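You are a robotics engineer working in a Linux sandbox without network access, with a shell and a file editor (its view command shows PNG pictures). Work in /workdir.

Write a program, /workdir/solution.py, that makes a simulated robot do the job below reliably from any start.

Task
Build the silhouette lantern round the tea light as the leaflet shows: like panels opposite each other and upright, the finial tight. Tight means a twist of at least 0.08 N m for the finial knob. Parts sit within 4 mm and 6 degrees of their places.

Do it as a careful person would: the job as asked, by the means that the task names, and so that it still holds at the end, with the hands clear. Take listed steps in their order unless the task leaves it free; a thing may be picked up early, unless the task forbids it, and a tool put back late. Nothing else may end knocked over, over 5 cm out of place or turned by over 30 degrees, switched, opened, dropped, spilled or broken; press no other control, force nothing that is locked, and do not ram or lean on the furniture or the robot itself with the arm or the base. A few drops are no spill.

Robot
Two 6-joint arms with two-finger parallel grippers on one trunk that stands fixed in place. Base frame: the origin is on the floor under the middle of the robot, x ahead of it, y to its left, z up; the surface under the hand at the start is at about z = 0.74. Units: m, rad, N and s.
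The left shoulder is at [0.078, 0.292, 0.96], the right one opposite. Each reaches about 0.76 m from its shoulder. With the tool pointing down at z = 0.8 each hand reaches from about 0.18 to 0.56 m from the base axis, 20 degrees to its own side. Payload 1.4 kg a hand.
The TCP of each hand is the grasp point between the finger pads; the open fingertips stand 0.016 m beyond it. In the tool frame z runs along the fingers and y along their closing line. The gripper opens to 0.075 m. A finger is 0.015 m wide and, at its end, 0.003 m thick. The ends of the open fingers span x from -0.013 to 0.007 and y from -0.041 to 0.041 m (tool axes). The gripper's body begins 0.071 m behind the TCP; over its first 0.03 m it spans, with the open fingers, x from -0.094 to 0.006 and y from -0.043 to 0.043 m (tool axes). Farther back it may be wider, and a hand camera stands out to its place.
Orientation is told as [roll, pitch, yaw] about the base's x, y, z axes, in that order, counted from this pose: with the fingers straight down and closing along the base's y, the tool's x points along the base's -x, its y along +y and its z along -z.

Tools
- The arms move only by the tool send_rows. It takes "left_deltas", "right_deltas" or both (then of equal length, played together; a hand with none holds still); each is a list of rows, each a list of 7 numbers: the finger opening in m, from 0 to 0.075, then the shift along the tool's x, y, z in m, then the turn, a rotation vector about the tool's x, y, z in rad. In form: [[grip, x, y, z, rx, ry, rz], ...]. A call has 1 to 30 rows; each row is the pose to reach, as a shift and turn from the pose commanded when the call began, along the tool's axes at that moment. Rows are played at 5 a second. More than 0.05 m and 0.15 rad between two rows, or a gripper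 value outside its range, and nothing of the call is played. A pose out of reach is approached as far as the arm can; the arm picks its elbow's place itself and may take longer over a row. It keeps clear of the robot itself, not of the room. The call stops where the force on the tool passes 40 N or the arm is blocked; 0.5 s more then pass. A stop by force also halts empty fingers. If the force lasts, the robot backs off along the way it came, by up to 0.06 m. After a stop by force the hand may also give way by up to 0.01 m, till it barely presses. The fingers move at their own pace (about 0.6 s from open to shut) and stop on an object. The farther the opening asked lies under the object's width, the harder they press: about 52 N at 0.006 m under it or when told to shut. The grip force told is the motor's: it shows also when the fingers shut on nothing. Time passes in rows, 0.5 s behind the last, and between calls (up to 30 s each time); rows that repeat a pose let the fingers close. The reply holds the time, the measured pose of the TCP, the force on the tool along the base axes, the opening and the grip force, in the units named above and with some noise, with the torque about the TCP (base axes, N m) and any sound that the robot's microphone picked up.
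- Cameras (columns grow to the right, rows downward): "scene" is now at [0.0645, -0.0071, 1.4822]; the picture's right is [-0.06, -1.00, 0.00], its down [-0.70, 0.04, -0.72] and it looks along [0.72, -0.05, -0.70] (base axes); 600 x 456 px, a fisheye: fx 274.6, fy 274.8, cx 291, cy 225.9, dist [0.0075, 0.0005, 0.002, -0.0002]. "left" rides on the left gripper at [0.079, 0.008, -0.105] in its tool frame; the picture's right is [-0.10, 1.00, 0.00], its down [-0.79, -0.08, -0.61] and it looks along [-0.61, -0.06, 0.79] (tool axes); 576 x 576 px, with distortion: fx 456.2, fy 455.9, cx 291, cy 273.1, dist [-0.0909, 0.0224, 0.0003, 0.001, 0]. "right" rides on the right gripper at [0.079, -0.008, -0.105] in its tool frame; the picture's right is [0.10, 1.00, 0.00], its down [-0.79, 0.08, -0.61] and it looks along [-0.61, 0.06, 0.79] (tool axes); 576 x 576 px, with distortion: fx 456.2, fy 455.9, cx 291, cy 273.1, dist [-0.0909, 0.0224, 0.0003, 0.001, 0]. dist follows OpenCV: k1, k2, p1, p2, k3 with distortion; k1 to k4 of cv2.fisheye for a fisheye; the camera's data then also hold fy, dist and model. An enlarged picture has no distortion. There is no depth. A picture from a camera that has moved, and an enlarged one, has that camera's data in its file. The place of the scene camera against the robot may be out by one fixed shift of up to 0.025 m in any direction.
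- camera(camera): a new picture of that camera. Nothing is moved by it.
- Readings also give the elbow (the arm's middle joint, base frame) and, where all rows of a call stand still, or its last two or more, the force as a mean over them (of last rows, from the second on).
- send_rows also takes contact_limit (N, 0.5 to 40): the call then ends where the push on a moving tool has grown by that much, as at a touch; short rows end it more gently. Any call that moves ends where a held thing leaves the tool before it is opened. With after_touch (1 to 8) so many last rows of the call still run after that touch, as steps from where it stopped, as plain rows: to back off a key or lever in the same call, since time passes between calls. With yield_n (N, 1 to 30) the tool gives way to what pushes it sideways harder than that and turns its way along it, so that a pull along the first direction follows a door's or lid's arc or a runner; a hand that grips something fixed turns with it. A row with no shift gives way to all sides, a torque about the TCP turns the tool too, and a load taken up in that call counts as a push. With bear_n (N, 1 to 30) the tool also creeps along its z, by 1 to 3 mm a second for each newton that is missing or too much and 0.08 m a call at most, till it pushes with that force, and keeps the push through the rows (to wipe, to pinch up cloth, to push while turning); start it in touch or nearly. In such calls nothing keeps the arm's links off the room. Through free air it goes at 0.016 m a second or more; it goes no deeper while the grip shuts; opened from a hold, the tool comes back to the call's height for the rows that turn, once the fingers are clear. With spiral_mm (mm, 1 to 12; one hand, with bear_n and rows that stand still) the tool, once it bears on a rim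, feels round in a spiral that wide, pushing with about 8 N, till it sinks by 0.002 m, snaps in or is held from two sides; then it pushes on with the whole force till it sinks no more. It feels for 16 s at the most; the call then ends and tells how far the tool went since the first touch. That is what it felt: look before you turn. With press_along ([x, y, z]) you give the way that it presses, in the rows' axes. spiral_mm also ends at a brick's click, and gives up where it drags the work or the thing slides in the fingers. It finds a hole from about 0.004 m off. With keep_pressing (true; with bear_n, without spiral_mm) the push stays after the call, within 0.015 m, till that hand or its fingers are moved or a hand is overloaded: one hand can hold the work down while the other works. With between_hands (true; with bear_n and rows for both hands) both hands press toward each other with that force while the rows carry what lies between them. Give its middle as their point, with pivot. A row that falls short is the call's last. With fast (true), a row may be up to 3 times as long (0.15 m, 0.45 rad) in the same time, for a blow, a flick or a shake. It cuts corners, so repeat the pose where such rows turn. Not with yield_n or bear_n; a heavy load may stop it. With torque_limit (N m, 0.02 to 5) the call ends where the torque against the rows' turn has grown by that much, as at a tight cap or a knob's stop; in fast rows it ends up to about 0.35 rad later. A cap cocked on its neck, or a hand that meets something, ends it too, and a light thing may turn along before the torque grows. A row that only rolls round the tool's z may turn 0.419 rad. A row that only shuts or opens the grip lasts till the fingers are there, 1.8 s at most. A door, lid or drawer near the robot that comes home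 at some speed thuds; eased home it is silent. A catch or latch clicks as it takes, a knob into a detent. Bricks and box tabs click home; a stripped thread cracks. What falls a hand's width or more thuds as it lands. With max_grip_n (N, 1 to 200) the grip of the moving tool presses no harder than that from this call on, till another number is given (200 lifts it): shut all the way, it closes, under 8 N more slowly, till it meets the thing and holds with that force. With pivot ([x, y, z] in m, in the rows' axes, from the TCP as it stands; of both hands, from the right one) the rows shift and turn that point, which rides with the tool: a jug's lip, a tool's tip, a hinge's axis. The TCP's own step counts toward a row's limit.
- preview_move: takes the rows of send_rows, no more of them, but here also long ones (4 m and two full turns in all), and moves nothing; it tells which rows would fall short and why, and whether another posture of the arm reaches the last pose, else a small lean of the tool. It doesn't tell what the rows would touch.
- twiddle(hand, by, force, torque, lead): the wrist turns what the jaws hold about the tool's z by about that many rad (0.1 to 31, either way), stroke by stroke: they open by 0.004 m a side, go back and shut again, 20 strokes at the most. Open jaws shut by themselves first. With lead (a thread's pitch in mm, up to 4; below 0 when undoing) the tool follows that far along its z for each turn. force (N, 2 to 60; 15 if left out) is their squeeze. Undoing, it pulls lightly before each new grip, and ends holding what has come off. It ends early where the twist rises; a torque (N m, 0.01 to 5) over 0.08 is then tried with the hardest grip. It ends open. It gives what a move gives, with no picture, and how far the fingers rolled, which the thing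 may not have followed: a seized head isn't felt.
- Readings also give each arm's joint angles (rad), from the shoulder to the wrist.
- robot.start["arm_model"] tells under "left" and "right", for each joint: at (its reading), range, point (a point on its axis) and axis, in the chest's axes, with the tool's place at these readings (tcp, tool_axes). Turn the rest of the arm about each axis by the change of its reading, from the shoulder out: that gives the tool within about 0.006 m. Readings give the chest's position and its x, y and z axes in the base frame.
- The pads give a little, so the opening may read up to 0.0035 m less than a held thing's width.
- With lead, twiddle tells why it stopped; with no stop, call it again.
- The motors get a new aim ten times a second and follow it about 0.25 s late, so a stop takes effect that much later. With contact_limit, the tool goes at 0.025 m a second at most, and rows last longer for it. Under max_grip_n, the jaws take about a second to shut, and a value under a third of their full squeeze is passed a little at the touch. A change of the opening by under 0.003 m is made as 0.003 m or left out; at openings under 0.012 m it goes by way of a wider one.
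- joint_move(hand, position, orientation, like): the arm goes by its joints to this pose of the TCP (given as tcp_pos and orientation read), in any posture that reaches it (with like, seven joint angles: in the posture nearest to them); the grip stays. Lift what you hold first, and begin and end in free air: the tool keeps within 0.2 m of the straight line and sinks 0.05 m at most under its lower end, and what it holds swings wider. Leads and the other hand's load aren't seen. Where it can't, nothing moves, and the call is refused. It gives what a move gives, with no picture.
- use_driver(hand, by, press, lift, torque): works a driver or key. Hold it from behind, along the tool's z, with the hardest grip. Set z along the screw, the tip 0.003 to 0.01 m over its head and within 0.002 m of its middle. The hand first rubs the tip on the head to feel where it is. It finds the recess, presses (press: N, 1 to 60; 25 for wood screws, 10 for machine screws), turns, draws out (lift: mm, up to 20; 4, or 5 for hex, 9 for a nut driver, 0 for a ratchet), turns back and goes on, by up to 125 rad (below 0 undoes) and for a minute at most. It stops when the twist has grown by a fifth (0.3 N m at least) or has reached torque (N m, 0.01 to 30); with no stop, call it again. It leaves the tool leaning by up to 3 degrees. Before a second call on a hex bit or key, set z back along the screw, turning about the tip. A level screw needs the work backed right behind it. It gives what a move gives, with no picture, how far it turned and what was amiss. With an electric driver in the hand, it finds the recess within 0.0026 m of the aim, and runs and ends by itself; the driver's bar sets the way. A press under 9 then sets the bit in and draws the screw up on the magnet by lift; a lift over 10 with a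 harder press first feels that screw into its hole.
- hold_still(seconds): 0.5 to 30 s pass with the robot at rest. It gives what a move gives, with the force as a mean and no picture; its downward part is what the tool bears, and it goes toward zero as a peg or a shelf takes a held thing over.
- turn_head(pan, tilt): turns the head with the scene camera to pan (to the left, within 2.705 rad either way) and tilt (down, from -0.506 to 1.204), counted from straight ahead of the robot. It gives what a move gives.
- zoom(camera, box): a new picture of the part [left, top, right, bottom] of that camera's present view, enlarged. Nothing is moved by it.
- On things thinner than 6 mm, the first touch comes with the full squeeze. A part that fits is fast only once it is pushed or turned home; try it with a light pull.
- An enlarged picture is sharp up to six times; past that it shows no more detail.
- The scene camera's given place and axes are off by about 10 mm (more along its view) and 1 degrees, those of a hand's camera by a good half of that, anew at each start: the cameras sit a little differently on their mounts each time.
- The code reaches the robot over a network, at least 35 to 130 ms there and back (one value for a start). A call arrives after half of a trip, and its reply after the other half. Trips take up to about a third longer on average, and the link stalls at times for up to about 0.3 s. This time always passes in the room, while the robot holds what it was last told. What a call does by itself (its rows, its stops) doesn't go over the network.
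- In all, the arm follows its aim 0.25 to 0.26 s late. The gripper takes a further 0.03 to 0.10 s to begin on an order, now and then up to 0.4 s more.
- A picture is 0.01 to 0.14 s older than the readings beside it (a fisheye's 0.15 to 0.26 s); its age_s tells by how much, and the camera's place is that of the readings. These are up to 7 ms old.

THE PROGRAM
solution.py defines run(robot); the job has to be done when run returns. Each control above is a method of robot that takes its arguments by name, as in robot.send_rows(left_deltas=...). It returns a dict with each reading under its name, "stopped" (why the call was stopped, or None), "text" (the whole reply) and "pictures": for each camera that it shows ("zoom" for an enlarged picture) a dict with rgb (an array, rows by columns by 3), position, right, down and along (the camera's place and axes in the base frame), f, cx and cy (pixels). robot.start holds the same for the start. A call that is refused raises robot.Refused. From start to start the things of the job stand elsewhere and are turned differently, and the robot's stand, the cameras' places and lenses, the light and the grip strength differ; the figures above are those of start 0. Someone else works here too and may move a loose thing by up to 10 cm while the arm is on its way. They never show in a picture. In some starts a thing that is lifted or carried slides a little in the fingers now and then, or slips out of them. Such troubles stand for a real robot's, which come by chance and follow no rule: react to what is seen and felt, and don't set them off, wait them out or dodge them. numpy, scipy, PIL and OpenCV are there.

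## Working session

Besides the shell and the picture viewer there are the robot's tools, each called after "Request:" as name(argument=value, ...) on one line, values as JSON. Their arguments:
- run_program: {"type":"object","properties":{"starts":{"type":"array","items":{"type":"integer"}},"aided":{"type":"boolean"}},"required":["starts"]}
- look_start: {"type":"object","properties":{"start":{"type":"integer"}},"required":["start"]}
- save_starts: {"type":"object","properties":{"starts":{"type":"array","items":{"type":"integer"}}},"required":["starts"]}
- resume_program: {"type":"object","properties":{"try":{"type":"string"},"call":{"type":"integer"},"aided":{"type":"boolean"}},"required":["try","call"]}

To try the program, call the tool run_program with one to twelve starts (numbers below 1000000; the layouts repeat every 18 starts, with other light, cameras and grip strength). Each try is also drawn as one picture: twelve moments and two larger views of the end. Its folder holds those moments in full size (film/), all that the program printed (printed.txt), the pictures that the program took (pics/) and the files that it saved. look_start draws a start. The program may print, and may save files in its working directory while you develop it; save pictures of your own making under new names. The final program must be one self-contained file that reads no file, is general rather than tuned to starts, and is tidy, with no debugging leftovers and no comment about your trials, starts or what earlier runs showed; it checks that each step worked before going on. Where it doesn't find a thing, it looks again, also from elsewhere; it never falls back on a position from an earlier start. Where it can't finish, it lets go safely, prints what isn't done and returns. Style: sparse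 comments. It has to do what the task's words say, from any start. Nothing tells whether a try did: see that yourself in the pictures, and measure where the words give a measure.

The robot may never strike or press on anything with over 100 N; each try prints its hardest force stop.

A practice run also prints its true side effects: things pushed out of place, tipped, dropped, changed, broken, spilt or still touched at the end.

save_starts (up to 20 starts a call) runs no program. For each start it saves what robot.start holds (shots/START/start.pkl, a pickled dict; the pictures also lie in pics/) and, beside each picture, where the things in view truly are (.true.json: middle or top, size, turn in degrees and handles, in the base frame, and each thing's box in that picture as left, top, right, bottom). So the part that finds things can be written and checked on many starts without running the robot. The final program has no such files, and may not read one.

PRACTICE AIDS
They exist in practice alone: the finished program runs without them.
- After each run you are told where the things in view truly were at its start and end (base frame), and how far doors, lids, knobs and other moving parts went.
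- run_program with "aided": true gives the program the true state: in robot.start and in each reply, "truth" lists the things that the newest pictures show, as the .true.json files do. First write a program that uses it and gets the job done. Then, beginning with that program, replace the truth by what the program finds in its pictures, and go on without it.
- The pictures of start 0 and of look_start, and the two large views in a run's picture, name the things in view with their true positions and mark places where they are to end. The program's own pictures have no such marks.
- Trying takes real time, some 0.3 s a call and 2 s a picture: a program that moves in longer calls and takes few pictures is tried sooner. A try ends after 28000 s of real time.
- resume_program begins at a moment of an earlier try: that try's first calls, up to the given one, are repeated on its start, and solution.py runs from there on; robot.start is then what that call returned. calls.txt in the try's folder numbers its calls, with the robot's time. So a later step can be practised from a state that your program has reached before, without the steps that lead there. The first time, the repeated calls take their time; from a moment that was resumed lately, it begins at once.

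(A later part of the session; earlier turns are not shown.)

```bash
cd /workdir && cat src/h_bench.py src/h_survey.py
```

```text
# ---------------------------------------------------------------- looking and moving

def note(*words):
    pass


def corners_of(body):
    return apply(body.world(), np.vstack(body.shape.pieces))


class Bench:
    def __init__(self, robot):
        self.robot = robot
        self.arms = [Arm(robot, "left"), Arm(robot, "right")]
        self.things, self.trunk = [], Frame(np.eye(4), shape=TRUNK)
        self.base = self.head = self.area = self.rack = self.screwer = None

    def other(self, arm):
        return self.arms[arm is self.arms[0]]

    def bodies(self):
        return self.things + [arm.hand for arm in self.arms] + [self.trunk]

    def room(self, arm):
        return Room(arm, self.bodies(), self.other(arm))

    def beside(self, arm):
        """The room that the other arm leaves, now and in the poses that it is about to take."""
        other = self.other(arm)
        room = Room(arm, [], other)
        for q in other.errand:
            room.add_arm(other, q)
        return room

    def travel(self, arm, q):
        if q is None:
            raise Failed("a pose is out of reach")
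        if np.abs(q - arm.q).max() < 0.01:
            return
        room = self.room(arm)
        way = room.route(arm.q, q) or room.route(arm.q, q, 0.012)
        if way is None:
            raise Failed("no clear way for the %s arm" % arm.name)
        path = np.vstack([room.steps(a, b) for a, b in zip([arm.q] + way, way)])
        keep = sorted({0, *range(1, len(path), 2), *range(max(len(path) - 3, 0), len(path))})
        if np.abs(q - arm.q).max() > 0.4:
            arm.patch = np.eye(4)
        if not arm.follow(list(path[keep])):
            raise Failed("the %s arm was stopped on its way" % arm.name)

    def park(self, arm):
        self.travel(arm, arm.home)

    def go(self, arm, T):
        """Takes the hand to a pose, after the other arm has made way if it has to."""
        q = arm.joints(T)
        if q is not None and (self.beside(arm).clearance(q) < 0.015 or self.room(arm).route(arm.q, q) is None):
            with suppress(Failed):
                self.park(self.other(arm))
        self.travel(arm, q)

    def measure(self, views, free, reach, fixed=()):
        """Fits the frames in free, each within its spread, to the edges of those and the fixed bodies."""
        for frame, spread in free.items():
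            frame.spread = np.asarray(spread, float) * MM
        shown = [b for b in [*free, *fixed] if b.shape and len(b.shape.edges)]
        fit(views, self.bodies(), reach, [(v, b) for v in views for b in shown])
        for frame in free:
            frame.spread = None
        return min(b.support for b in shown)

    def anchor(self, arm, reach=0.012, spread=(10, 10, 10, 30, 30, 30)):
        """Finds the hand's true pose from the base in its picture."""
        view = arm.view(corners_of(self.base), reach + 0.004)
        if self.measure([view], {arm.hand: spread}, reach, [self.base]) < 0.5:
            arm.note(arm.reply)
            return False
        arm.learn(self.base.support > 0.8 and self.base.shares[view][1] > 90)
        return True

    def gauge(self, arm):
        """Measures the first joint's backlash: how far the hand stays behind on turning to and fro."""
        lags = []
        for way in (1, -1):
            arm.follow([arm.q + way * k * np.eye(6)[0] for k in (0.02, 0.035, 0.04)])
            expected = arm.modelled(arm.q, arm.errors)
            view = arm.view(corners_of(self.base), 0.012)
            if self.measure([view], {arm.hand: [3, 3, 3, 10, 10, 10]}, 0.008, [self.base]) > 0.7:
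                seen = apply(expected @ inv(arm.hand.T), self.base.T[:3, 3]) - arm.points[0]
                lags.append(np.arctan2(seen[1], seen[0]) * arm.axes[0, 2])
        arm.lash = np.clip((lags[0] - lags[1]) / 2, 0, 0.012) if len(lags) == 2 else 0.003
        arm.sightings, arm.bearing = [], np.inf
        arm.note(arm.reply)
        self.anchor(arm)

    def lookouts(self, arm, point, distances, clear=0.035, count=400):
        """Clear joint positions from which the hand's camera has a point in view."""
        room, rng, found = self.room(arm), np.random.default_rng(0), []
        bearing = np.arctan2(*(point - arm.points[0])[1::-1])
        for _ in range(count):
            yaw, lean, roll, up, aside = rng.uniform([-70, -10, -15, 18, -14], [70, 60, 15, 32, 14]) * DEG
            R = upright(bearing + yaw, lean) @ turn(roll * EX)
            sight = unit(np.array([-np.tan(up), np.tan(aside), 1]))
            q = arm.joints(pose(point - R @ (arm.eye.T[:3, 3] + rng.uniform(*distances) * sight), R), margin=0.08)
            if q is not None and room.clearance(q) > clear:
                found.append(q)
        return found

    def unseen(self, arm, q, points):
        """The share of these points that the hand's camera would miss from there."""
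        hand = Frame(arm.tool(q), shape=arm.hand.shape)
        eye = hand.T @ arm.eye.T
        P = apply(inv(eye), points)
        missed = np.abs(P[:, :2]).max(1) > 0.56 * P[:, 2]
        for body in self.bodies():
            missed |= ray_hits(eye[:3, 3], points, hand if body is arm.hand else body, 0) < 0.97
        return missed.mean()

    def marks(self):
        return apply(self.base.T, np.r_[CORNERS, 1.5 * np.array(CORNERS)] + 2 * MM * EZ)

    def tune(self, arm):
        """Learns how the arm's readings are off, from looks at the base in widely different postures."""
        point, visited = self.base.T[:3, 3], [arm.q]
        for _ in range(10):
            first = not arm.sightings
            found = [q for q in self.lookouts(arm, point, (0.22, 0.42), 0.049 if len(arm.sightings) < 2 else 0.035)
                     if unit(apply(arm.tool(q), arm.eye.T[:3, 3]) - point)[2] > 0.48
                     and min(np.abs(q - v).max() for v in visited) > 0.1 and self.unseen(arm, q, self.marks()) < 0.2]
            if len(arm.sightings) >= 6 or not found:
                break
            if first:
                visited.append(max(found, key=lambda q: arm.tool(q)[2, 3] + 0.3 * min(arm.leeway(q), 0.3)))
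            else:
                visited.append(max(found, key=lambda q: min(np.linalg.norm(q - v) for v in visited[1:])))
            try:
                self.travel(arm, visited[-1])
            except Failed:
                continue
            if self.anchor(arm, *((0.06, (25, 25, 25, 80, 80, 80)) if first else (0.02,))) and first:
                self.gauge(arm)
        self.park(arm)
        if len(arm.sightings) < 3:
            raise Failed("the %s hand's camera doesn't find the base" % arm.name)

    def watch(self, worker, points, tried=()):
        """Brings the other hand's camera to where it sees these points across the worker's own view."""
        arm, middle = self.other(worker), points.mean(0)
        room = self.beside(arm)
        own = unit((middle - worker.eye.world()[:3, 3]) * [1, 1, 0])
        if arm.grip < OPEN:
            arm.set_grip(OPEN)

        def fault(q):
            way = middle - apply(arm.tool(q), arm.eye.T[:3, 3])
            return (self.unseen(arm, q, points) + 0.7 * self.unseen(arm, q, self.marks()) + 0.5 * np.linalg.norm(way)
                    + 0.5 * (unit(way * [1, 1, 0]) @ own) ** 2 + 0.3 * abs(unit(way)[2] + 0.5)
                    + 300 * max(0, 0.05 - room.distance(placed(arm.hand.shape, arm.tool(q)) + limbs(arm, q))) ** 2
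                    + sum(np.abs(q - t).max() < 0.4 for t in tried))

        found = self.lookouts(arm, (middle + self.base.T[:3, 3]) / 2, (0.26, 0.46), count=600)
        for cost, q in sorted((fault(q), tuple(q)) for q in found)[:6]:
            if fault(arm.q) < cost + 0.12:
                return
            try:
                self.travel(arm, np.array(q))
            except Failed:
                continue
            self.anchor(arm)
            note("watch", len(found), cost, self.base.support)
            return
        raise Failed("no place to watch from")

    def locate(self, arm, view, body, reach):
        """Finds the hand's pose from a body in its picture, if enough of that shows."""
        before = arm.hand.T
        if self.measure([view], {arm.hand: [3, 3, 3, 8, 8, 8]}, reach, [body]) > 0.5 and body.shares[view][0] > 20:
            return True
        arm.hand.T = before
        return False

    def look(self, points, free=None, held=None):
        """Pictures of both hands: finds the hands from the base, then the free bodies and the held part."""
        free = {**{arm.hand: [1, 1, 1, 3, 3, 3] for arm in self.arms}, **(free or {})}
        shots = {arm.view(np.r_[corners_of(self.base)[1::2], points], 0.008): arm for arm in self.arms}
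        views, sure = list(shots), [view for view, arm in shots.items() if self.locate(arm, view, self.base, 0.005)]
        if not sure:
            raise Failed("the base isn't where it was")
        for body in [b for b in free if b.shape in SWAYS and b.seat is not None]:
            body.T = body.seat
            body.T = inv(body.parent.world()) @ seek(sure, body, self.bodies(), body.world() @ SWAYS[body.shape])[0]
            if body.shape is ROOF:
                self.measure(sure, {body: free[body]}, 0.002)
                sure += [view for view, arm in shots.items() if view not in sure and self.locate(arm, view, body, 0.008)]
        if held:
            free[held] = held.kind.play / 2
        self.measure(views, free, 0.0025, [self.base])
        if held:
            self.follow_slip(views, free, held)
        for arm in self.arms:
            arm.learn(False)

    def follow_slip(self, views, free, held):
        """Takes the held part to have slid, where another place between the fingers suits the pictures better."""
        def score():
            return seek(views, held, self.bodies(), held.world()[None])[1]

        for slips in SLIPS:
            before, present, hold = [(b, b.T, b.support) for b in free], score(), pose(inv(held.T)[:3, 3] * [1, 0, 1])
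            found, best = seek(views, held, self.bodies(), held.world() @ hold @ slips @ inv(hold))
            if best > present - 0.02 and np.abs(gap(held.world(), found)[:3]).max() > 2 * MM:
                shift = twist_of(inv(held.world()) @ found)
                held.T = inv(held.parent.T) @ found
                self.measure(views, free, 0.002, [self.base])
                note("slid?", present, score(), shift * 1000, best)
                if score() < present + 0.02:
                    for body, T, support in before:
                        body.T, body.support = T, support
            if held.support > 0.6:
                break

    def open_room(self, arm, part):
        return Room(arm, [b for b in self.things if b is not part and b.shape not in (BOARD, BASE, HOLES)] + [self.trunk])

    def best_use(self, room, part, grip, uses):
        costs = [(room.troubles([P @ grip for P in use[0]], part.kind.free), use) for use in uses]
        return min(costs, key=lambda t: t[0])

    def plan(self, part, uses):
        """The least awkward arm, turn of the part, grip and use; a use has poses that the part is to take."""
        best, kind = (np.inf, None), part.kind
        for arm in self.arms:
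            room = self.open_room(arm, part)
            for first, grip in sorted(kind.holds, key=lambda g: g[0]):
                if first >= best[0]:
                    break
                take = put = np.inf, None
                for R in kind.turns:
                    T = part.T @ R @ grip
                    reach = np.linalg.norm(T[:3, 3] - arm.points[1])
                    if reach < 0.62 and abs(T[2, 1]) < 0.2:
                        poses = [nudged(T, h * kind.rise * EZ) for h in (0, 0.5, 1)]
                        take = min(take, (3 * reach + room.troubles(poses, kind.wide), R), key=lambda t: t[0])
                if first + take[0] < best[0]:
                    put = self.best_use(room, part, grip, uses)
                if first + take[0] + put[0] < best[0]:
                    best = first + take[0] + put[0], (arm, take[1], grip, put[1])
        if best[1] is None:
            raise Failed("no way to take and place the " + part.name)
        return best[1]


# ---------------------------------------------------------------- finding the kit with the scene camera

def panorama(robot, f=1250.0):
    """One sharp pinhole picture of the work area, put together from enlarged parts."""
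    lens = robot.camera(camera="scene")["pictures"]["scene"]
    eye = told_pose(lens)
    P = apply(inv(eye), box((150, 720), (-540, 540), (750,)))
    low, high = (P[:, :2] / P[:, 2:]).min(0), (P[:, :2] / P[:, 2:]).max(0)
    rgb = np.zeros((*((high - low) * f).astype(int)[::-1], 3), np.uint8)
    for rows in np.array_split(np.arange(rgb.shape[0]), 2):
        for columns in np.array_split(np.arange(rgb.shape[1]), 4):
            xy = np.stack(np.meshgrid(columns, rows), -1) / f + low
            rim = xy[::len(rows) // 2 - 1, ::len(columns) // 2 - 1].reshape(-1, 2)
            corners = framing(lens, eye, apply(eye, np.c_[rim, np.ones(len(rim))]), 0.008)
            tile = robot.zoom(camera="scene", box=corners)["pictures"]["zoom"]
            at = [xy[..., 1] * tile["f"] + tile["cy"], xy[..., 0] * tile["f"] + tile["cx"]]
            for k in range(3):
                rgb[rows[:, None], columns, k] = ndi.map_coordinates(tile["rgb"][..., k], at, order=1, mode="nearest")
    return dict(tile, rgb=rgb, f=f, cx=-low[0] * f, cy=-low[1] * f)


@lru_cache(1)
def colour_masks(view):
    r, g, b = np.moveaxis(view.soft ** 2, -1, 0)
    red, blue = r / g, b / g
    green = (red < 0.86) & (g > 24)
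    level = np.median(g[green]) if green.any() else 60
    plain, warm = (np.abs(red - 1.03) < 0.16) & (blue > 0.75), (red > 0.8) & (blue < 0.4)
    black = np.maximum(r, g) < 0.4 * level
    return {"green": green, "grey": plain & (g > 0.5 * level), "white": plain & (g > 1.3 * level), "black": black,
            "lit": ~black, "warm": warm, "copper": red > 1.6, "brass": warm & (np.abs(red - 1.32) < 0.3)}


def rim_of(mask):
    """Pixels on the outline of the mask's largest patch."""
    labels, count = ndi.label(ndi.binary_opening(mask, iterations=2))
    if count == 0:
        return np.zeros((0, 2))
    patch = ndi.binary_fill_holes(labels == 1 + np.bincount(labels.ravel())[1:].argmax())
    return np.argwhere(patch & ~ndi.binary_erosion(patch))[:, ::-1].astype(float)


def ground(view, uv, height):
    origin, rays = view.eye.world()[:3, 3], view.rays(uv)
    return origin + rays * (height - origin[2]) / rays[..., 2:]


def find_board(view):
    """The board's pose. The view's camera is set right so that the board lies level."""
    rim, told = rim_of(colour_masks(view)["green"])[::8], view.eye.T
    if len(rim) < 100:
        return None
    rim = rim[(np.c_[rim, np.ones(len(rim))] @ ConvexHull(rim).equations.T).max(1) > -6]
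    middle = np.mean(np.percentile(ground(view, rim, BOARD_TOP), [2, 98], axis=0), 0)

    def board(x):
        return pose(middle + [x[6], x[7], 0], turn(x[8] * EZ))

    def misses(x):
        view.eye.T = nudged(told, x[:6])
        beyond = (np.abs(apply(inv(board(x)), ground(view, rim, BOARD_TOP))[:, :2]) - BOARD_HALF).max(1)
        return np.r_[beyond / MM, x[:6] / 0.015, x[8] / 0.01]

    x = np.zeros(9)
    for scale in (3, 1):
        x = least_squares(misses, x, loss="cauchy", f_scale=scale, x_scale=0.01).x
    return board(x) if (np.abs(misses(x)) < 2).mean() > 0.7 else None


def find_leaflet(view, board):
    """The leaflet stands behind the board: a slab that leans back from its white front edge."""
    white = colour_masks(view)["white"].copy()
    uv = np.argwhere(white)
    P = apply(inv(board), ground(view, uv[:, ::-1], TABLE_TOP))
    white[tuple(uv[(P[:, 0] < BOARD_HALF[0]) | (np.abs(P[:, 1]) > BOARD_HALF[1] + 0.05)].T)] = False
    rim = ground(view, rim_of(ndi.binary_closing(white, iterations=3)), TABLE_TOP)
    if len(rim) < 300:
        return Frame(board @ pose([0.19, 0, 0], turn(15 * DEG * EY)), shape=LEAFLET)
    hull = rim[ConvexHull(rim[:, :2]).vertices]
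    a, b = max(zip(hull, np.roll(hull, -1, 0)), key=lambda edge: edge[0][1] - edge[1][1])
    R = turn(np.arctan2(b[0] - a[0], a[1] - b[1]) * EZ)
    along = (rim - a) @ R[:, 1]
    return Frame(pose(a + R[:, 1] * (along.min() + along.max()) / 2, R @ turn(15 * DEG * EY)), shape=LEAFLET)


def covered(view, bodies):
    mask = Image.new("1", tuple(view.size))
    for body in bodies:
        for piece in body.shape.pieces:
            P = apply(body.world(), piece)
            uv = view.pixels(P[apply(inv(view.eye.world()), P)[:, 2] > 0.02])
            if len(uv) > 2:
                ImageDraw.Draw(mask).polygon([tuple(p) for p in uv[ConvexHull(uv, qhull_options="QJ").vertices]], 1)
    return np.array(mask)


def colour_share(view, masks, look, points):
    uv = view.pixels(points)
    at = np.clip(uv.astype(int), 0, view.size - 1)
    return np.minimum((masks[look[0]][at[..., 1], at[..., 0]] * view.holds(uv, 0)).mean(-1) / look[2], 1)


def likely_poses(view, masks, looks, rest, area, count=10):
    """Where on and round the board the colours suit a thing that rests in this way."""
    board, leaflet = area
    xs, ys = (span(half + 0.11, 0.004) for half in BOARD_HALF)
    spots = apply(board, np.stack(np.meshgrid(xs, ys, [0], indexing="ij"), -1)[:, :, 0])
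    behind = apply(inv(leaflet), spots)
    yaws, shares, found = np.arange(0, max(rest.period, 1e-6), 3 * rest.step), [], []
    for yaw in yaws:
        share = (behind[..., 0] < -0.01) | (np.abs(behind[..., 1]) > 0.24)
        for look in looks:
            share = share * colour_share(view, masks, look, spots[:, :, None] + apply(rest.T, look[1]) @ turn(yaw * EZ).T)
        shares.append(ndi.gaussian_filter(share, 0.7))
    shares = np.array(shares)
    while len(found) < count and shares.max() > 0.35:
        k, i, j = np.unravel_index(shares.argmax(), shares.shape)
        found.append(pose(spots[i, j], turn(yaws[k] * EZ)))
        shares[max(k - 1, 0):k + 2, np.linalg.norm(spots - spots[i, j], axis=-1) < 0.014] = 0
    return found


def likeness(view, body, bodies):
    """How well a body that has just been fitted shows in colours and edges, from 0 to 1."""
    look = LOOKS[body.shape][0]
    points = apply(body.world(), look[1])
    shown = np.all([ray_hits(view.eye.world()[:3, 3], points, b, 2 * MM) > 1 for b in bodies if body not in b.chain()], 0)
    share = colour_share(view, colour_masks(view), look, points[shown]) if shown.mean() > 0.25 else 0
    hits, seen = body.shares.get(view, (0, 0))
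    return share ** 0.5 * (seek([view], body, bodies, body.world()[None], 1.2)[1] * seen + hits) / (2 * seen + 24)


def search(view, body, area, known):
    """Moves the body to where it shows best among the known bodies; says whether that is well enough."""
    explained, best = covered(view, [b for b in known if body not in b.chain()]), (0.43, body.T, False)
    masks = {name: np.where(explained, 0.2 + 0.1 * mask, mask) for name, mask in colour_masks(view).items()}
    shifts = grid(span(0.009, 0.0015), span(0.009, 0.0015), [0], [0], [0], [0])
    for rest in RESTS[body.shape]:
        bodies = known + [body] + [Frame(np.eye(4), parent=body, shape=stand) for stand in [rest.stand] if stand]
        for spot in likely_poses(view, masks, LOOKS[body.shape], rest, area):
            trials = []
            for yaw in span(min(4 * rest.step, rest.period / 2), rest.step):
                body.T = spot @ pose(R=turn(yaw * EZ)) @ rest.T
                trials.append(seek([view], body, bodies, shifts @ body.T, 1.2))
            body.T, body.spread = max(trials, key=lambda t: t[1])[0], rest.spread * MM
            fit([view], bodies, 0.002, [(view, body)])
            body.spread = None
            best = max(best, (likeness(view, body, bodies), body.T, True), key=lambda t: t[0])
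    body.quality, body.T, found = best
    return found


def figure_of(view, panel):
    """A butterfly's wings cover what is bare paper beside a fir."""
    paper, metal, wings = (np.median(view.colours(view.pixels(apply(panel.world(), box(xs, (0,), zs))))[:, 2])
                           for xs, zs in (((-15, 15), (70, 74)), ((-3, 3), (40, 44)), ((-20, -17, 17, 20), (53, 56))))
    panel.ratio = (wings - metal) / (paper - metal)
    return "fir" if 2 * wings > paper + metal else "butterfly"


class Finder(Bench):
    def parts(self, name):
        return [b for b in self.things if isinstance(b, Part) and b.name == name]

    def overview(self):
        for arm in self.arms:
            self.travel(arm, arm.wide)
        return View(panorama(self.robot), self.head)

    def known(self):
        return [b for b in self.bodies() if b.shape not in (BOARD, LEAFLET)]

    def find_more(self, view, name):
        while len(self.parts(name)) < KINDS[name].count:
            part = Part(name, np.eye(4))
            if not search(view, part, self.area, self.known()):
                break
            part.figure = figure_of(view, part) if name == "panel" else None
            note("found", name, part.figure, part.quality, getattr(part, "ratio", 0.0), gap(self.base.T, part.T) * 1000)
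            self.things.append(part)

    def first_survey(self):
        """Sets up the world from the scene camera: the board, the leaflet, the base and the parts in their stands."""
        for arm in self.arms:
            arm.jump(arm.wide)
        self.base = Frame(np.eye(4), shape=BASE)
        for pan, tilt in ((0, 1.1), (0, 1.0), (0.25, 1.1), (-0.25, 1.1)):
            self.robot.turn_head(pan=pan, tilt=tilt)
            view = View(panorama(self.robot))
            board = find_board(view)
            if board is not None:
                leaflet = find_leaflet(view, board)
                self.head, self.area = view.eye, (board, leaflet.T)
                if search(view, self.base, self.area, self.known()):
                    break
        else:
            raise Failed("the base isn't to be seen")
        self.base.T = squared(self.base.T, np.eye(4), 4)
        self.things = [self.base, Frame(np.eye(4), parent=self.base, shape=HOLES), Frame(board, shape=BOARD), leaflet]
        note("base", self.base.quality, twist_of(self.base.T) * 1000, "leaflet", gap(self.base.T, leaflet.T) * 1000)
        for name in ("roof", "post", "panel"):
            self.find_more(view, name)
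        self.things += [Frame(pose(p.T[:3, 3], level_axes(p.T)), shape=HOLDER) for p in self.parts("panel")]
        feet = np.array([post.T[:3, 3] for post in self.parts("post")])
        if len(feet) > 1:
            along = np.linalg.svd(feet - feet.mean(0))[2][0]
            self.rack = pose(feet.mean(0), turn(np.arctan2(-along[0], along[1]) * EZ))
            self.things.append(Frame(self.rack, shape=RACK))
        self.find_parts(view)

    def find_parts(self, view):
        for name in ("roof", "post", "panel", "tea light", "finial"):
            self.find_more(view, name)
        for post in self.parts("post"):
            if post.parent is None and self.rack is not None and abs(apply(inv(self.rack), post.T[:3, 3])[0]) < 0.006:
                post.T = pose(post.T[:3, 3], self.rack[:3, :3])

    def survey(self):
        """Finds the base and all the loose parts anew."""
        view, before = self.overview(), self.base.T
        self.things = [b for b in self.things if not isinstance(b, Part) or b.parent]
        search(view, self.base, self.area, [b for b in self.known() if b is not self.base])
        self.base.T = squared(self.base.T, before, 4)
        note("base moved", self.base.quality, gap(before, self.base.T) * 1000)
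        if np.abs(gap(before, self.base.T) * [1, 1, 0, 0, 0, 0.05]).max() < 2 * MM:
            self.base.T = before
        self.find_parts(view)

    def loose(self, name, figure=None):
        """Parts of a kind that are yet to be fitted. Where none is known, the cameras look for one."""
        def found():
            return [p for p in self.parts(name) if not p.fitted and p.figure == figure]

        if not found():
            self.survey()
        for x, y in ((0.1, 0.25), (0.1, -0.25), (0.1, 0), (-0.1, 0.2), (-0.1, -0.2)):
            if found():
                break
            arm, point = self.arms[y < 0], apply(self.area[0], [x, y, 0])
            patch = point + box((-80, 0, 80), (-80, 0, 80), (20,))
            for q in sorted(self.lookouts(arm, point, (0.25, 0.4)), key=lambda q: self.unseen(arm, q, patch))[:1]:
                self.travel(arm, q)
                self.find_more(arm.view(patch, 0.05), name)
        if not found():
            raise Failed("the %s isn't to be seen" % name)
        return found()
```

```bash
cd /workdir && cat src/i_fit.py src/j_run.py
```

```text
# ---------------------------------------------------------------- fitting the parts

class Fitter(Finder):
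    def spot(self, arm, part):
        """Finds a standing part from the hand that hovers over it."""
        view, slack = arm.view(corners_of(part), 0.018), part.kind.slack * MM
        lines = [span(2.6 * s, step) if s > 2 * step else [0] for s, step in zip(slack, (0.0012,) * 3 + (0.014,) * 3)]
        if part.name == "panel":
            lines[0], lines[3] = span(0.006, 0.002), span(0.12, 0.02)
        before = part.T
        part.T, _ = seek([view], part, self.bodies(), part.T @ grid(*lines))
        support = self.measure([view], {part: part.kind.slack}, 0.002)
        note("spot", part.name, support, twist_of(inv(before) @ part.T) * 1000)
        if support < 0.45:
            part.T = before
            raise Failed("the %s isn't where it was" % part.name)

    def take(self, part, uses):
        """Has a hand hold the part for one of its uses; tells the arm and that use's place."""
        for arm in self.arms:
            if arm.load is part:
                poses, place = self.best_use(self.open_room(arm, part), part, inv(part.T), uses)[1]
                break
        else:
            part.T, part.parent, part.seat = part.world(), None, None
            arm, R, grip, (poses, place) = self.plan(part, uses)
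            self.pick(arm, part, R, grip)
        self.other(arm).errand, arm.errand = [], [q for q in (arm.joints(P @ inv(part.T)) for P in poses) if q is not None]
        return arm, place

    def pick(self, arm, part, R, grip):
        kind = part.kind
        part.T = part.T @ R
        arm.set_grip(kind.wide, max_grip_n=kind.force)
        self.go(arm, nudged(part.T @ grip, kind.rise * EZ))
        self.spot(arm, part)
        arm.reach(nudged(part.T @ grip, kind.rise * EZ), 2.5 * MM)
        for _ in range(3):
            arm.reach(part.T @ grip, 1.5 * MM, tries=1)
            miss = twist_of(grip @ inv(arm.hand.T) @ part.T)
            if np.linalg.norm(gap(arm.hand.T, part.T @ grip)[:3]) > 0.009:
                arm.rise(kind.rise / 2)
                raise Failed("the fingers don't get round the " + part.name)
        arm.set_grip(0)
        arm.play([], rest=3)
        note("take", arm.name, np.round(np.arcsin(grip[0, 2]) / DEG), miss * 1000, arm.width)
        if not -0.006 < arm.width - kind.width < 0.002 or arm.width < 0.0006:
            arm.set_grip(kind.wide)
            arm.rise(kind.rise)
            raise Failed("the %s isn't in the fingers" % part.name)
        part.origin = part.T
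        part.T = inv(grip) @ twist(miss * [1, 0, 1, 0, 1, 0] if part.name != "roof" else miss)
        part.parent, arm.load, arm.held_by = arm.hand, part, grip
        arm.rise(kind.rise + 0.005)

    def bring(self, arm, place, points):
        """Carries the load to a pose over its place and measures it there."""
        part = arm.load
        self.go(arm, place @ inv(part.T))
        self.watch(arm, apply(place, points))
        self.see(arm)

    def see(self, arm, free=None):
        self.look(corners_of(arm.load), free, arm.load)
        if arm.load.support < 0.4:
            raise Failed("the %s isn't seen in the hand" % arm.load.name)

    def line_up(self, arm, place, point, tolerance, tries=3):
        """Holds the load at a pose, till a point of it is seen within tolerance of where it belongs."""
        for _ in range(tries):
            arm.reach(place @ inv(arm.load.T), tolerance, apply(arm.load.T, point), 5)
            self.see(arm)
            miss = apply(arm.load.world(), point) - apply(place, point)
            note("line up", miss * 1000, gap(place, arm.load.world())[3:] * 1000, arm.load.support)
            if np.abs(miss * [1, 1, 0.5]).max() < tolerance:
                break

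    def lift(self, arm, place, height):
        arm.rise(height - gap(place, arm.load.world())[2])

    def release(self, arm):
        part = arm.load
        arm.relax()
        part.T, part.parent, arm.load, arm.errand = part.world(), None, None, []
        arm.set_grip(part.kind.free)
        arm.rise(part.kind.rise)

    def confirm(self, arm, part, place, spread):
        """Looks, if need be from several sides, whether a part that was let go sits in its place."""
        tried = []
        for _ in range(3):
            part.T = place
            if tried:
                self.watch(arm, corners_of(part), tried)
            tried.append(self.other(arm).q)
            self.look(corners_of(part), {part: spread})
            miss = gap(place, part.T)
            note("confirm", part.name, part.support, miss * 1000)
            part.fitted = part.support > 0.4 and np.linalg.norm(miss[:3]) < 3.5 * MM and np.linalg.norm(miss[3:]) < 5 * DEG
            if part.fitted:
                break
        if part.fitted or part.support > 0.6:
            part.T, part.seat, part.parent = inv(self.base.T) @ part.T, inv(self.base.T) @ place, self.base
        if not part.fitted:
            raise Failed("the %s doesn't sit in its place" % part.name)

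    def stir(self, arm, place, radius, force):
        """Feels round with the load while it bears down, so that it can drop into a place that is just beside it."""
        ring = [nudged(place, [radius * np.cos(a), radius * np.sin(a), 0]) for a in np.arange(13) * np.pi / 6]
        arm.press([P @ inv(arm.load.T) for P in ring + [place]], arm.load.T[:3, 3], -force * EZ)

    def fit_light(self, light):
        arm, seat = self.take(light, light_uses(self.base.T))
        self.bring(arm, nudged(seat, 0.03 * EZ), lathe([(19, 0), (19, 18)], 6))

        def seated():
            self.see(arm)
            miss = gap(seat, light.world())
            note("light down", miss * 1000)
            return miss[2] < 4.2 * MM and np.linalg.norm(miss[:2]) < 2.5 * MM

        for radius in (2, 3, 4, 3):
            self.line_up(arm, nudged(seat, 0.011 * EZ), ANY, 1.2 * MM)
            arm.push(nudged(seat, -MM * EZ), 5, ANY, -EZ, ANY)
            if not seated():
                self.stir(arm, nudged(seat, 2 * MM * EZ), radius * MM, 0.5)
                if not seated():
                    self.lift(arm, seat, 0.012)
                    continue
            self.release(arm)
            return self.confirm(arm, light, seat, [2, 2, 2, 40, 40, 0.1])
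        raise Failed("the tea light doesn't go into the ring")

    def fit_post(self, post, corner):
        """Sets a corner of the tilted post into the socket's corner, and rights it from there."""
        arm, (socket, way) = self.take(post, post_uses(self.base.T, corner))
        low, ahead = 5.7 * MM * way, socket[:3, :3] @ unit(way)

        def offset(tag):
            """How far the low corner stands beyond its place, towards the two walls and up (mm)."""
            self.see(arm)
            P = inv(socket) @ post.world()
            note(tag, (apply(P, low) - low) * (way + EZ) * 1000, turn_of(P) * 1000, post.support)
            return (apply(P, low) - low) * (way + EZ) / MM

        def push(aim, tilt, rows, force, start):
            arm.push(nudged(post_pose(socket, way, 0, 0, tilt), socket[:3, :3] @ (aim * (way + EZ)) * MM), rows, low, force, start)

        sink = 3
        for _ in range(6):
            self.bring(arm, post_pose(socket, way, 3.5, 20), box((-6, 6), (-6, 6), (-20, 0, 20, 50)))
            self.line_up(arm, post_pose(socket, way, 3.5, 5), low, 2 * MM)
            aim, force = np.array([0.5, 0.5, -sink]), -0.5 * EZ
            push(aim - [4, 4, 0], POST_TILT, 4, force, ANY)
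            for last in (False, False, True):
                for side in (0.6, -0.6, 0):
                    force, start = 2 * unit(ahead + side * np.cross(EZ, ahead)) - 0.5 * EZ, force
                    push(aim, POST_TILT, 3, force, start)
                beyond = offset("corner")
                short = beyond[:2] < -0.95
                if last or beyond[:2].max() > 2.5 or not short.any() and beyond[2] < -1.5:
                    break
                aim += [*(2 * short), -1.5 * (not short.any())]
            if np.abs(beyond[:2]).max() < 2.5:
                force, start = 1.2 * ahead - 2 * EZ, force
                push(aim - 2 * EZ, 0, 10, force, start)
                push(-21 * EZ, 0, 6, -2.5 * EZ, force)
                if offset("down")[2] < -16:
                    self.release(arm)
                    return self.confirm(arm, post, nudged(socket, -0.02 * EZ), [0.5, 0.5, 2, 30, 30, 0.2])
            else:
                sink = np.clip(sink + (1.5 if beyond[:2].max() > 2.5 else -1), 1, 7)
            self.lift(arm, socket, 0.02)
        raise Failed("the post doesn't go into its socket")

    def fit_panel(self, panel, side):
        """Hooks the tilted panel's low corner into the first post's groove, levels it, swings its other edge
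        into the second groove and lets it down."""
        arm, slot = self.take(panel, panel_uses(self.base.T, side))
        posts = [b for b in self.things if b.shape is POST]
        posts = [min(posts, key=lambda p: np.linalg.norm(p.world()[:3, 3] - apply(slot, s * SOCKET * EX))) for s in (-1, 1)]
        first, back = -32.5 * MM * EX, -0.8 * slot[:3, 0]
        loose = {post: [0.3, 0.3, 0.1, 30, 30, 0.2] for post in posts}

        def offsets(tag):
            """How far each edge stands from the middle of its post's top, along the panel and across it (mm)."""
            self.see(arm, loose)
            tops = np.array([apply(inv(panel.world()) @ post.world(), 108 * MM * EZ) for post in posts]) / MM
            note(tag, apply(inv(slot) @ panel.world(), first) * 1000, "tops", *tops[:, :2], np.array([b.support for b in [panel] + posts]))
            return np.abs(tops[:, 0]) - 32.5, tops[:, 1]

        def hook():
            self.line_up(arm, panel_pose(slot, -26, 0, 93, 12), first, 1.5 * MM)
            arm.carry(panel_pose(slot, -26, 0, 81, 12))
            arm.push(panel_pose(slot, -33, 0, 81, 12), 4, first, back, ANY)
            for _ in range(4):
                along, across = offsets("hook")
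                if 1 < along[0] < 4.5 and abs(across[0]) < 1.8:
                    return True
                if along[0] < 4.5 or abs(across[0]) > 5:
                    return False
                arm.push(panel_pose(slot, -33.5, 6 * np.sign(across[0]), 81, 12), 7, first, back)
                arm.push(panel_pose(slot, -35, 0, 81, 12), 5, first, back)

        def centred(z):
            """With one edge in its groove, wipes the other over its post's face till the post drops onto it."""
            for _ in range(5):
                along, across = offsets("centre")
                inside = (along > 1) & (along < 5) & (np.abs(across) < np.where(along < 4.4, 3, 1.6))
                if inside.all():
                    return True
                free = inside.argmin()
                if not inside.any() or along[free] < 4.5 or abs(across[free]) > 6:
                    return False
                side = 1 if free else -1
                x = np.clip(-0.5 * side - 0.5 * (apply(inv(slot), panel.world()[:3, 3])[0] / MM + 0.5 * side), -1.5, 1.5)
                level = panel_pose(slot, x - 32.5, 0, z)
                for swing in (4.5 * DEG * side * np.sign(across[free]), 0):
                    arm.slide(swung(level, apply(level, side * first), swing * EZ) @ inv(panel.T), 1.5 * MM)

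        def lower():
            arm.push(panel_pose(slot, -36, 0, 78), 10, first, back)
            for x, z in ((-33, 76), (-32.5, 45)):
                arm.carry(panel_pose(slot, x, 0, z))
                if not centred(z):
                    return False
            arm.carry(panel_pose(slot, -32.5, 0, 0))
            self.see(arm, loose)
            return gap(slot, panel.world())[2] < 6 * MM

        for _ in range(6):
            self.bring(arm, panel_pose(slot, -26.5, 0, 102, 12), box((-32, 0, 32), (0,), (-20, 0, 30)))
            if hook() and lower():
                self.release(arm)
                return self.confirm(arm, panel, slot, [0.03, 1, 2, 30, 10, 10])
            self.lift(arm, slot, 0.102)
        raise Failed("the panel doesn't go into its grooves")

    def fit_roof(self, roof):
        arm, seat = self.take(roof, roof_uses(self.base.T))
        self.bring(arm, nudged(seat, 0.025 * EZ), box((-46, 46), (-46, 46), (0, 8)))
        for radius in (2, 4, 5, 5):
            self.line_up(arm, nudged(seat, 0.012 * EZ), ANY, 1.2 * MM)
            arm.push(nudged(seat, -MM * EZ), 5, ANY, -1.5 * EZ, ANY)
            self.stir(arm, nudged(seat, -MM * EZ), radius * MM, 2)
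            self.see(arm)
            miss = gap(seat, roof.world())
            note("roof round", miss * 1000)
            if miss[2] + 0.05 * np.abs(miss[3:5]).sum() < 3 * MM:
                self.release(arm)
                return self.confirm(arm, roof, seat, [2, 2, 2, 30, 30, 30])
        raise Failed("the roof doesn't go over the posts")

    def start_finial(self, finial, roof):
        """Sets the finial on the stud and gives it a first turn."""
        arm, top = self.take(finial, finial_uses(roof.world() @ pose(STUD_TOP * EZ)))
        loose = {roof: [2, 2, 0.5, 5, 5, 30]}

        def at(height, angle):
            return pose(apply(roof.world(), (STUD_TOP + height * MM) * EZ), top[:3, :3] @ turn(angle * EZ))

        def seated(tag):
            self.see(arm, loose)
            miss = apply(inv(roof.world()), finial.world()[:3, 3]) - STUD_TOP * EZ
            note(tag, miss * 1000, twist_of(roof.T) * 1000, finial.support, roof.support)
            return np.linalg.norm(miss[:2]) < 1.1 * MM and miss[2] < -0.4 * MM

        def stroke(start, end, force):
            arm.press([at(-1.5, a) @ inv(finial.T) for a in np.linspace(start, end, 13)[1:]], finial.T[:3, 3], -force * EZ)

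        for _ in range(8):
            self.bring(arm, at(15, 0.7), lathe([(11, -20), (11, 0), (13, 15)], 6))
            self.see(arm, loose)
            self.line_up(arm, at(3.5, 0.7), ANY, 0.7 * MM)
            arm.push(at(-3, 0.7), 4, ANY, -EZ, ANY)
            if seated("down"):
                stroke(0.7, -0.7, 2)
                if seated("turned"):
                    arm.relax()
                    finial.seat, finial.parent, arm.load = pose(STUD_TOP * EZ), roof, None
                    finial.T, self.screwer = nudged(finial.seat, -1.2 * MM * EZ), (arm, top[:3, :3])
                    arm.set_grip(finial.kind.wide)
                    return
                stroke(-0.7, 0.9, 0)
            self.lift(arm, at(0, 0), 0.015)
        raise Failed("the finial doesn't go on the stud")

    def fit_finial(self, finial):
        """Screws the finial down in strokes, till the fingers slip on it at a twist well above the one asked."""
        roof, = self.parts("roof")
        if finial.parent is not roof:
            self.start_finial(finial, roof)
        arm, R = self.screwer
        grip, points = arm.held_by, np.r_[corners_of(finial), corners_of(roof)]
        free = {roof: [2, 2, 0.5, 5, 5, 30], finial: [0.3, 0.3, 0.6, 1, 1, 0.1]}

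        def axis(angle, centre=None):
            x, y, z = finial.world()[:3, 3]
            return pose([x, y, z] if centre is None else [*centre[:2, 3], z], R @ turn(angle * EZ))

        if np.linalg.norm(gap(arm.hand.T, axis(-0.7) @ grip)[:3]) > 0.015:
            arm.set_grip(finial.kind.wide)
            self.go(arm, nudged(axis(-0.7) @ grip, 0.035 * EZ))
            self.watch(arm, points)
            self.look(points, free)
            arm.slide(axis(-0.7) @ grip)
        room, ends = Room(arm, [b for b in self.bodies() if b not in (finial, roof)], self.other(arm)), [0.0, 0.0]
        for k, step in enumerate((0.1, -0.1)):
            while abs(ends[k]) < 1.45:
                q = arm.joints(axis(ends[k] + step) @ grip, margin=0.1)
                if q is None or room.clearance(q) < 0.025:
                    break
                ends[k] += step
        note("ends", *ends)
        angle, force, idle = -0.7, 26, []
        for _ in range(int(60 / max(ends[0] - ends[1], 0.8))):
            arm.follow(arm.path([axis(a) @ grip for a in np.linspace(angle, ends[0], 18)[1:]]))
            self.look(points, free)
            note("regrip", gap(arm.hand.T, axis(ends[0]) @ grip)[:3] * 1000, (finial.T[:3, 3] - STUD_TOP * EZ) * 1000, twist_of(roof.T) * 1000, finial.support, roof.support)
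            if min(finial.support, roof.support) < 0.4:
                raise Failed("the finial isn't seen on the roof")
            arm.reach(axis(ends[0]) @ grip, 1.8 * MM)
            arm.set_grip(0, max_grip_n=force)
            held, depth, twists = inv(arm.hand.T) @ axis(ends[0]), (STUD_TOP - finial.T[2, 3]) / MM, [0, 0]
            for piece in np.array_split(np.linspace(*ends, 25)[1:], 6 if depth > 5.5 else 1):
                arm.press([axis(a, self.base.T) @ inv(held) for a in piece], held[:3, 3], -EZ)
                angle = piece[-1]
                twists.append(arm.reply[arm.name + "_moment"][2])
                if depth > 5.5 and idle and min(twists[-2:]) > np.median(idle) + 0.11:
                    note("tight", np.array(twists), np.median(idle))
                    return self.leave_finial(arm, finial, roof, free)
            note("stroke", arm.width, np.array(twists))
            if depth < 5.5:
                idle.append(twists[-1])
            force = min(force + 5 * (depth > 6.8), 40)
            arm.relax()
            arm.set_grip(finial.kind.wide)
        raise Failed("the finial doesn't get tight")

    def leave_finial(self, arm, finial, roof, free):
        """The posts have play in their sockets: stands the lantern straight before letting go."""
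        seat = self.base.T @ pose(ROOF_SEAT * EZ)
        arm.relax()
        for _ in range(3):
            self.look(corners_of(roof), free)
            miss = gap(roof.world(), seat) * [1, 1, 0, 0, 0, 1]
            miss[5] = wrap(miss[5], 90 * DEG)
            note("straighten", miss * 1000)
            if np.linalg.norm(miss[:2]) < 1.5 * MM and abs(miss[5]) < 1.5 * DEG:
                break
            before = arm.hand.T
            arm.slide(nudged(swung(before, roof.world()[:3, 3], miss[3:]), miss[:3]))
            roof.T = inv(self.base.T) @ nudged(roof.world(), miss * 0.7)
        arm.relax()
        arm.set_grip(finial.kind.wide)
        arm.rise(0.035)
        finial.fitted = True


# ---------------------------------------------------------------- the job

class Job(Fitter):
    def __init__(self, robot):
        super().__init__(robot)
        self.steps = [("tea light", None, "fit_light", ())]
        self.steps += [("post", None, "fit_post", (corner,)) for corner in CORNERS]
        self.steps += [("panel", "fir", "fit_panel", (side,)) for side in (EX, -EX)]
        self.steps += [("panel", "butterfly", "fit_panel", (side,)) for side in (EY, -EY)]
        self.steps += [("roof", None, "fit_roof", ()), ("finial", None, "fit_finial", ())]

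    def prepare(self):
        self.first_survey()
        for arm in self.arms:
            self.park(arm)
            if not arm.calibrate():
                self.travel(arm, arm.wide)
                if not arm.calibrate():
                    raise Failed("the %s hand's camera doesn't show its fingers" % arm.name)
        for arm in self.arms:
            self.tune(arm)
            note("tuned", len(arm.sightings), arm.lash, arm.errors * 1000)
        self.trunk.T = pose(np.mean([arm.errors[6:9] for arm in self.arms], 0))

    def attempt(self, name, figure, method, place):
        def order(part):
            x, y, _ = part.world()[:3, 3] - self.base.T[:3, 3]
            return part.parent is None, -y if name == "post" else -x

        getattr(self, method)(min(self.loose(name, figure), key=order), *place)

    def get_clear(self, arm):
        if arm.grip == 0 and not arm.load:
            arm.set_grip(min(arm.width + 0.015, OPEN))
        for _ in range(6):
            if self.room(arm).clearance(arm.q) < 0.012:
                arm.rise(0.02)

    def recover(self):
        for arm in self.arms:
            self.get_clear(arm)
        self.survey()

    def build(self):
        failures = 0
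        while self.steps:
            try:
                if failures:
                    self.recover()
                self.attempt(*self.steps[0])
            except (Failed, self.robot.Refused) as trouble:
                note("TROUBLE", str(trouble))
                failures += 1
                if failures == 6:
                    raise
            else:
                failures, self.steps = 0, self.steps[1:]

    def put_back(self, arm):
        part = arm.load
        self.get_clear(arm)
        self.go(arm, nudged(part.origin, part.kind.rise * EZ) @ inv(part.T))
        arm.push(part.origin, 10, ANY, -EZ, ANY)
        self.release(arm)

    def leave(self):
        """Puts back what the hands hold and takes them away from the work."""
        for arm in self.arms:
            for action in (self.put_back,) * bool(arm.load) + (self.get_clear, self.park):
                try:
                    action(arm)
                except (Failed, self.robot.Refused) as trouble:
                    print("The %s arm: %s." % (arm.name, trouble))


def run(robot):
    job = Job(robot)
    try:
        job.prepare()
        job.build()
    except (Failed, robot.Refused) as trouble:
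        print("Stopped: %s. Not fitted: %s." % (trouble, ", ".join(" ".join(filter(None, s[1::-1])) for s in job.steps)))
    job.leave()
```

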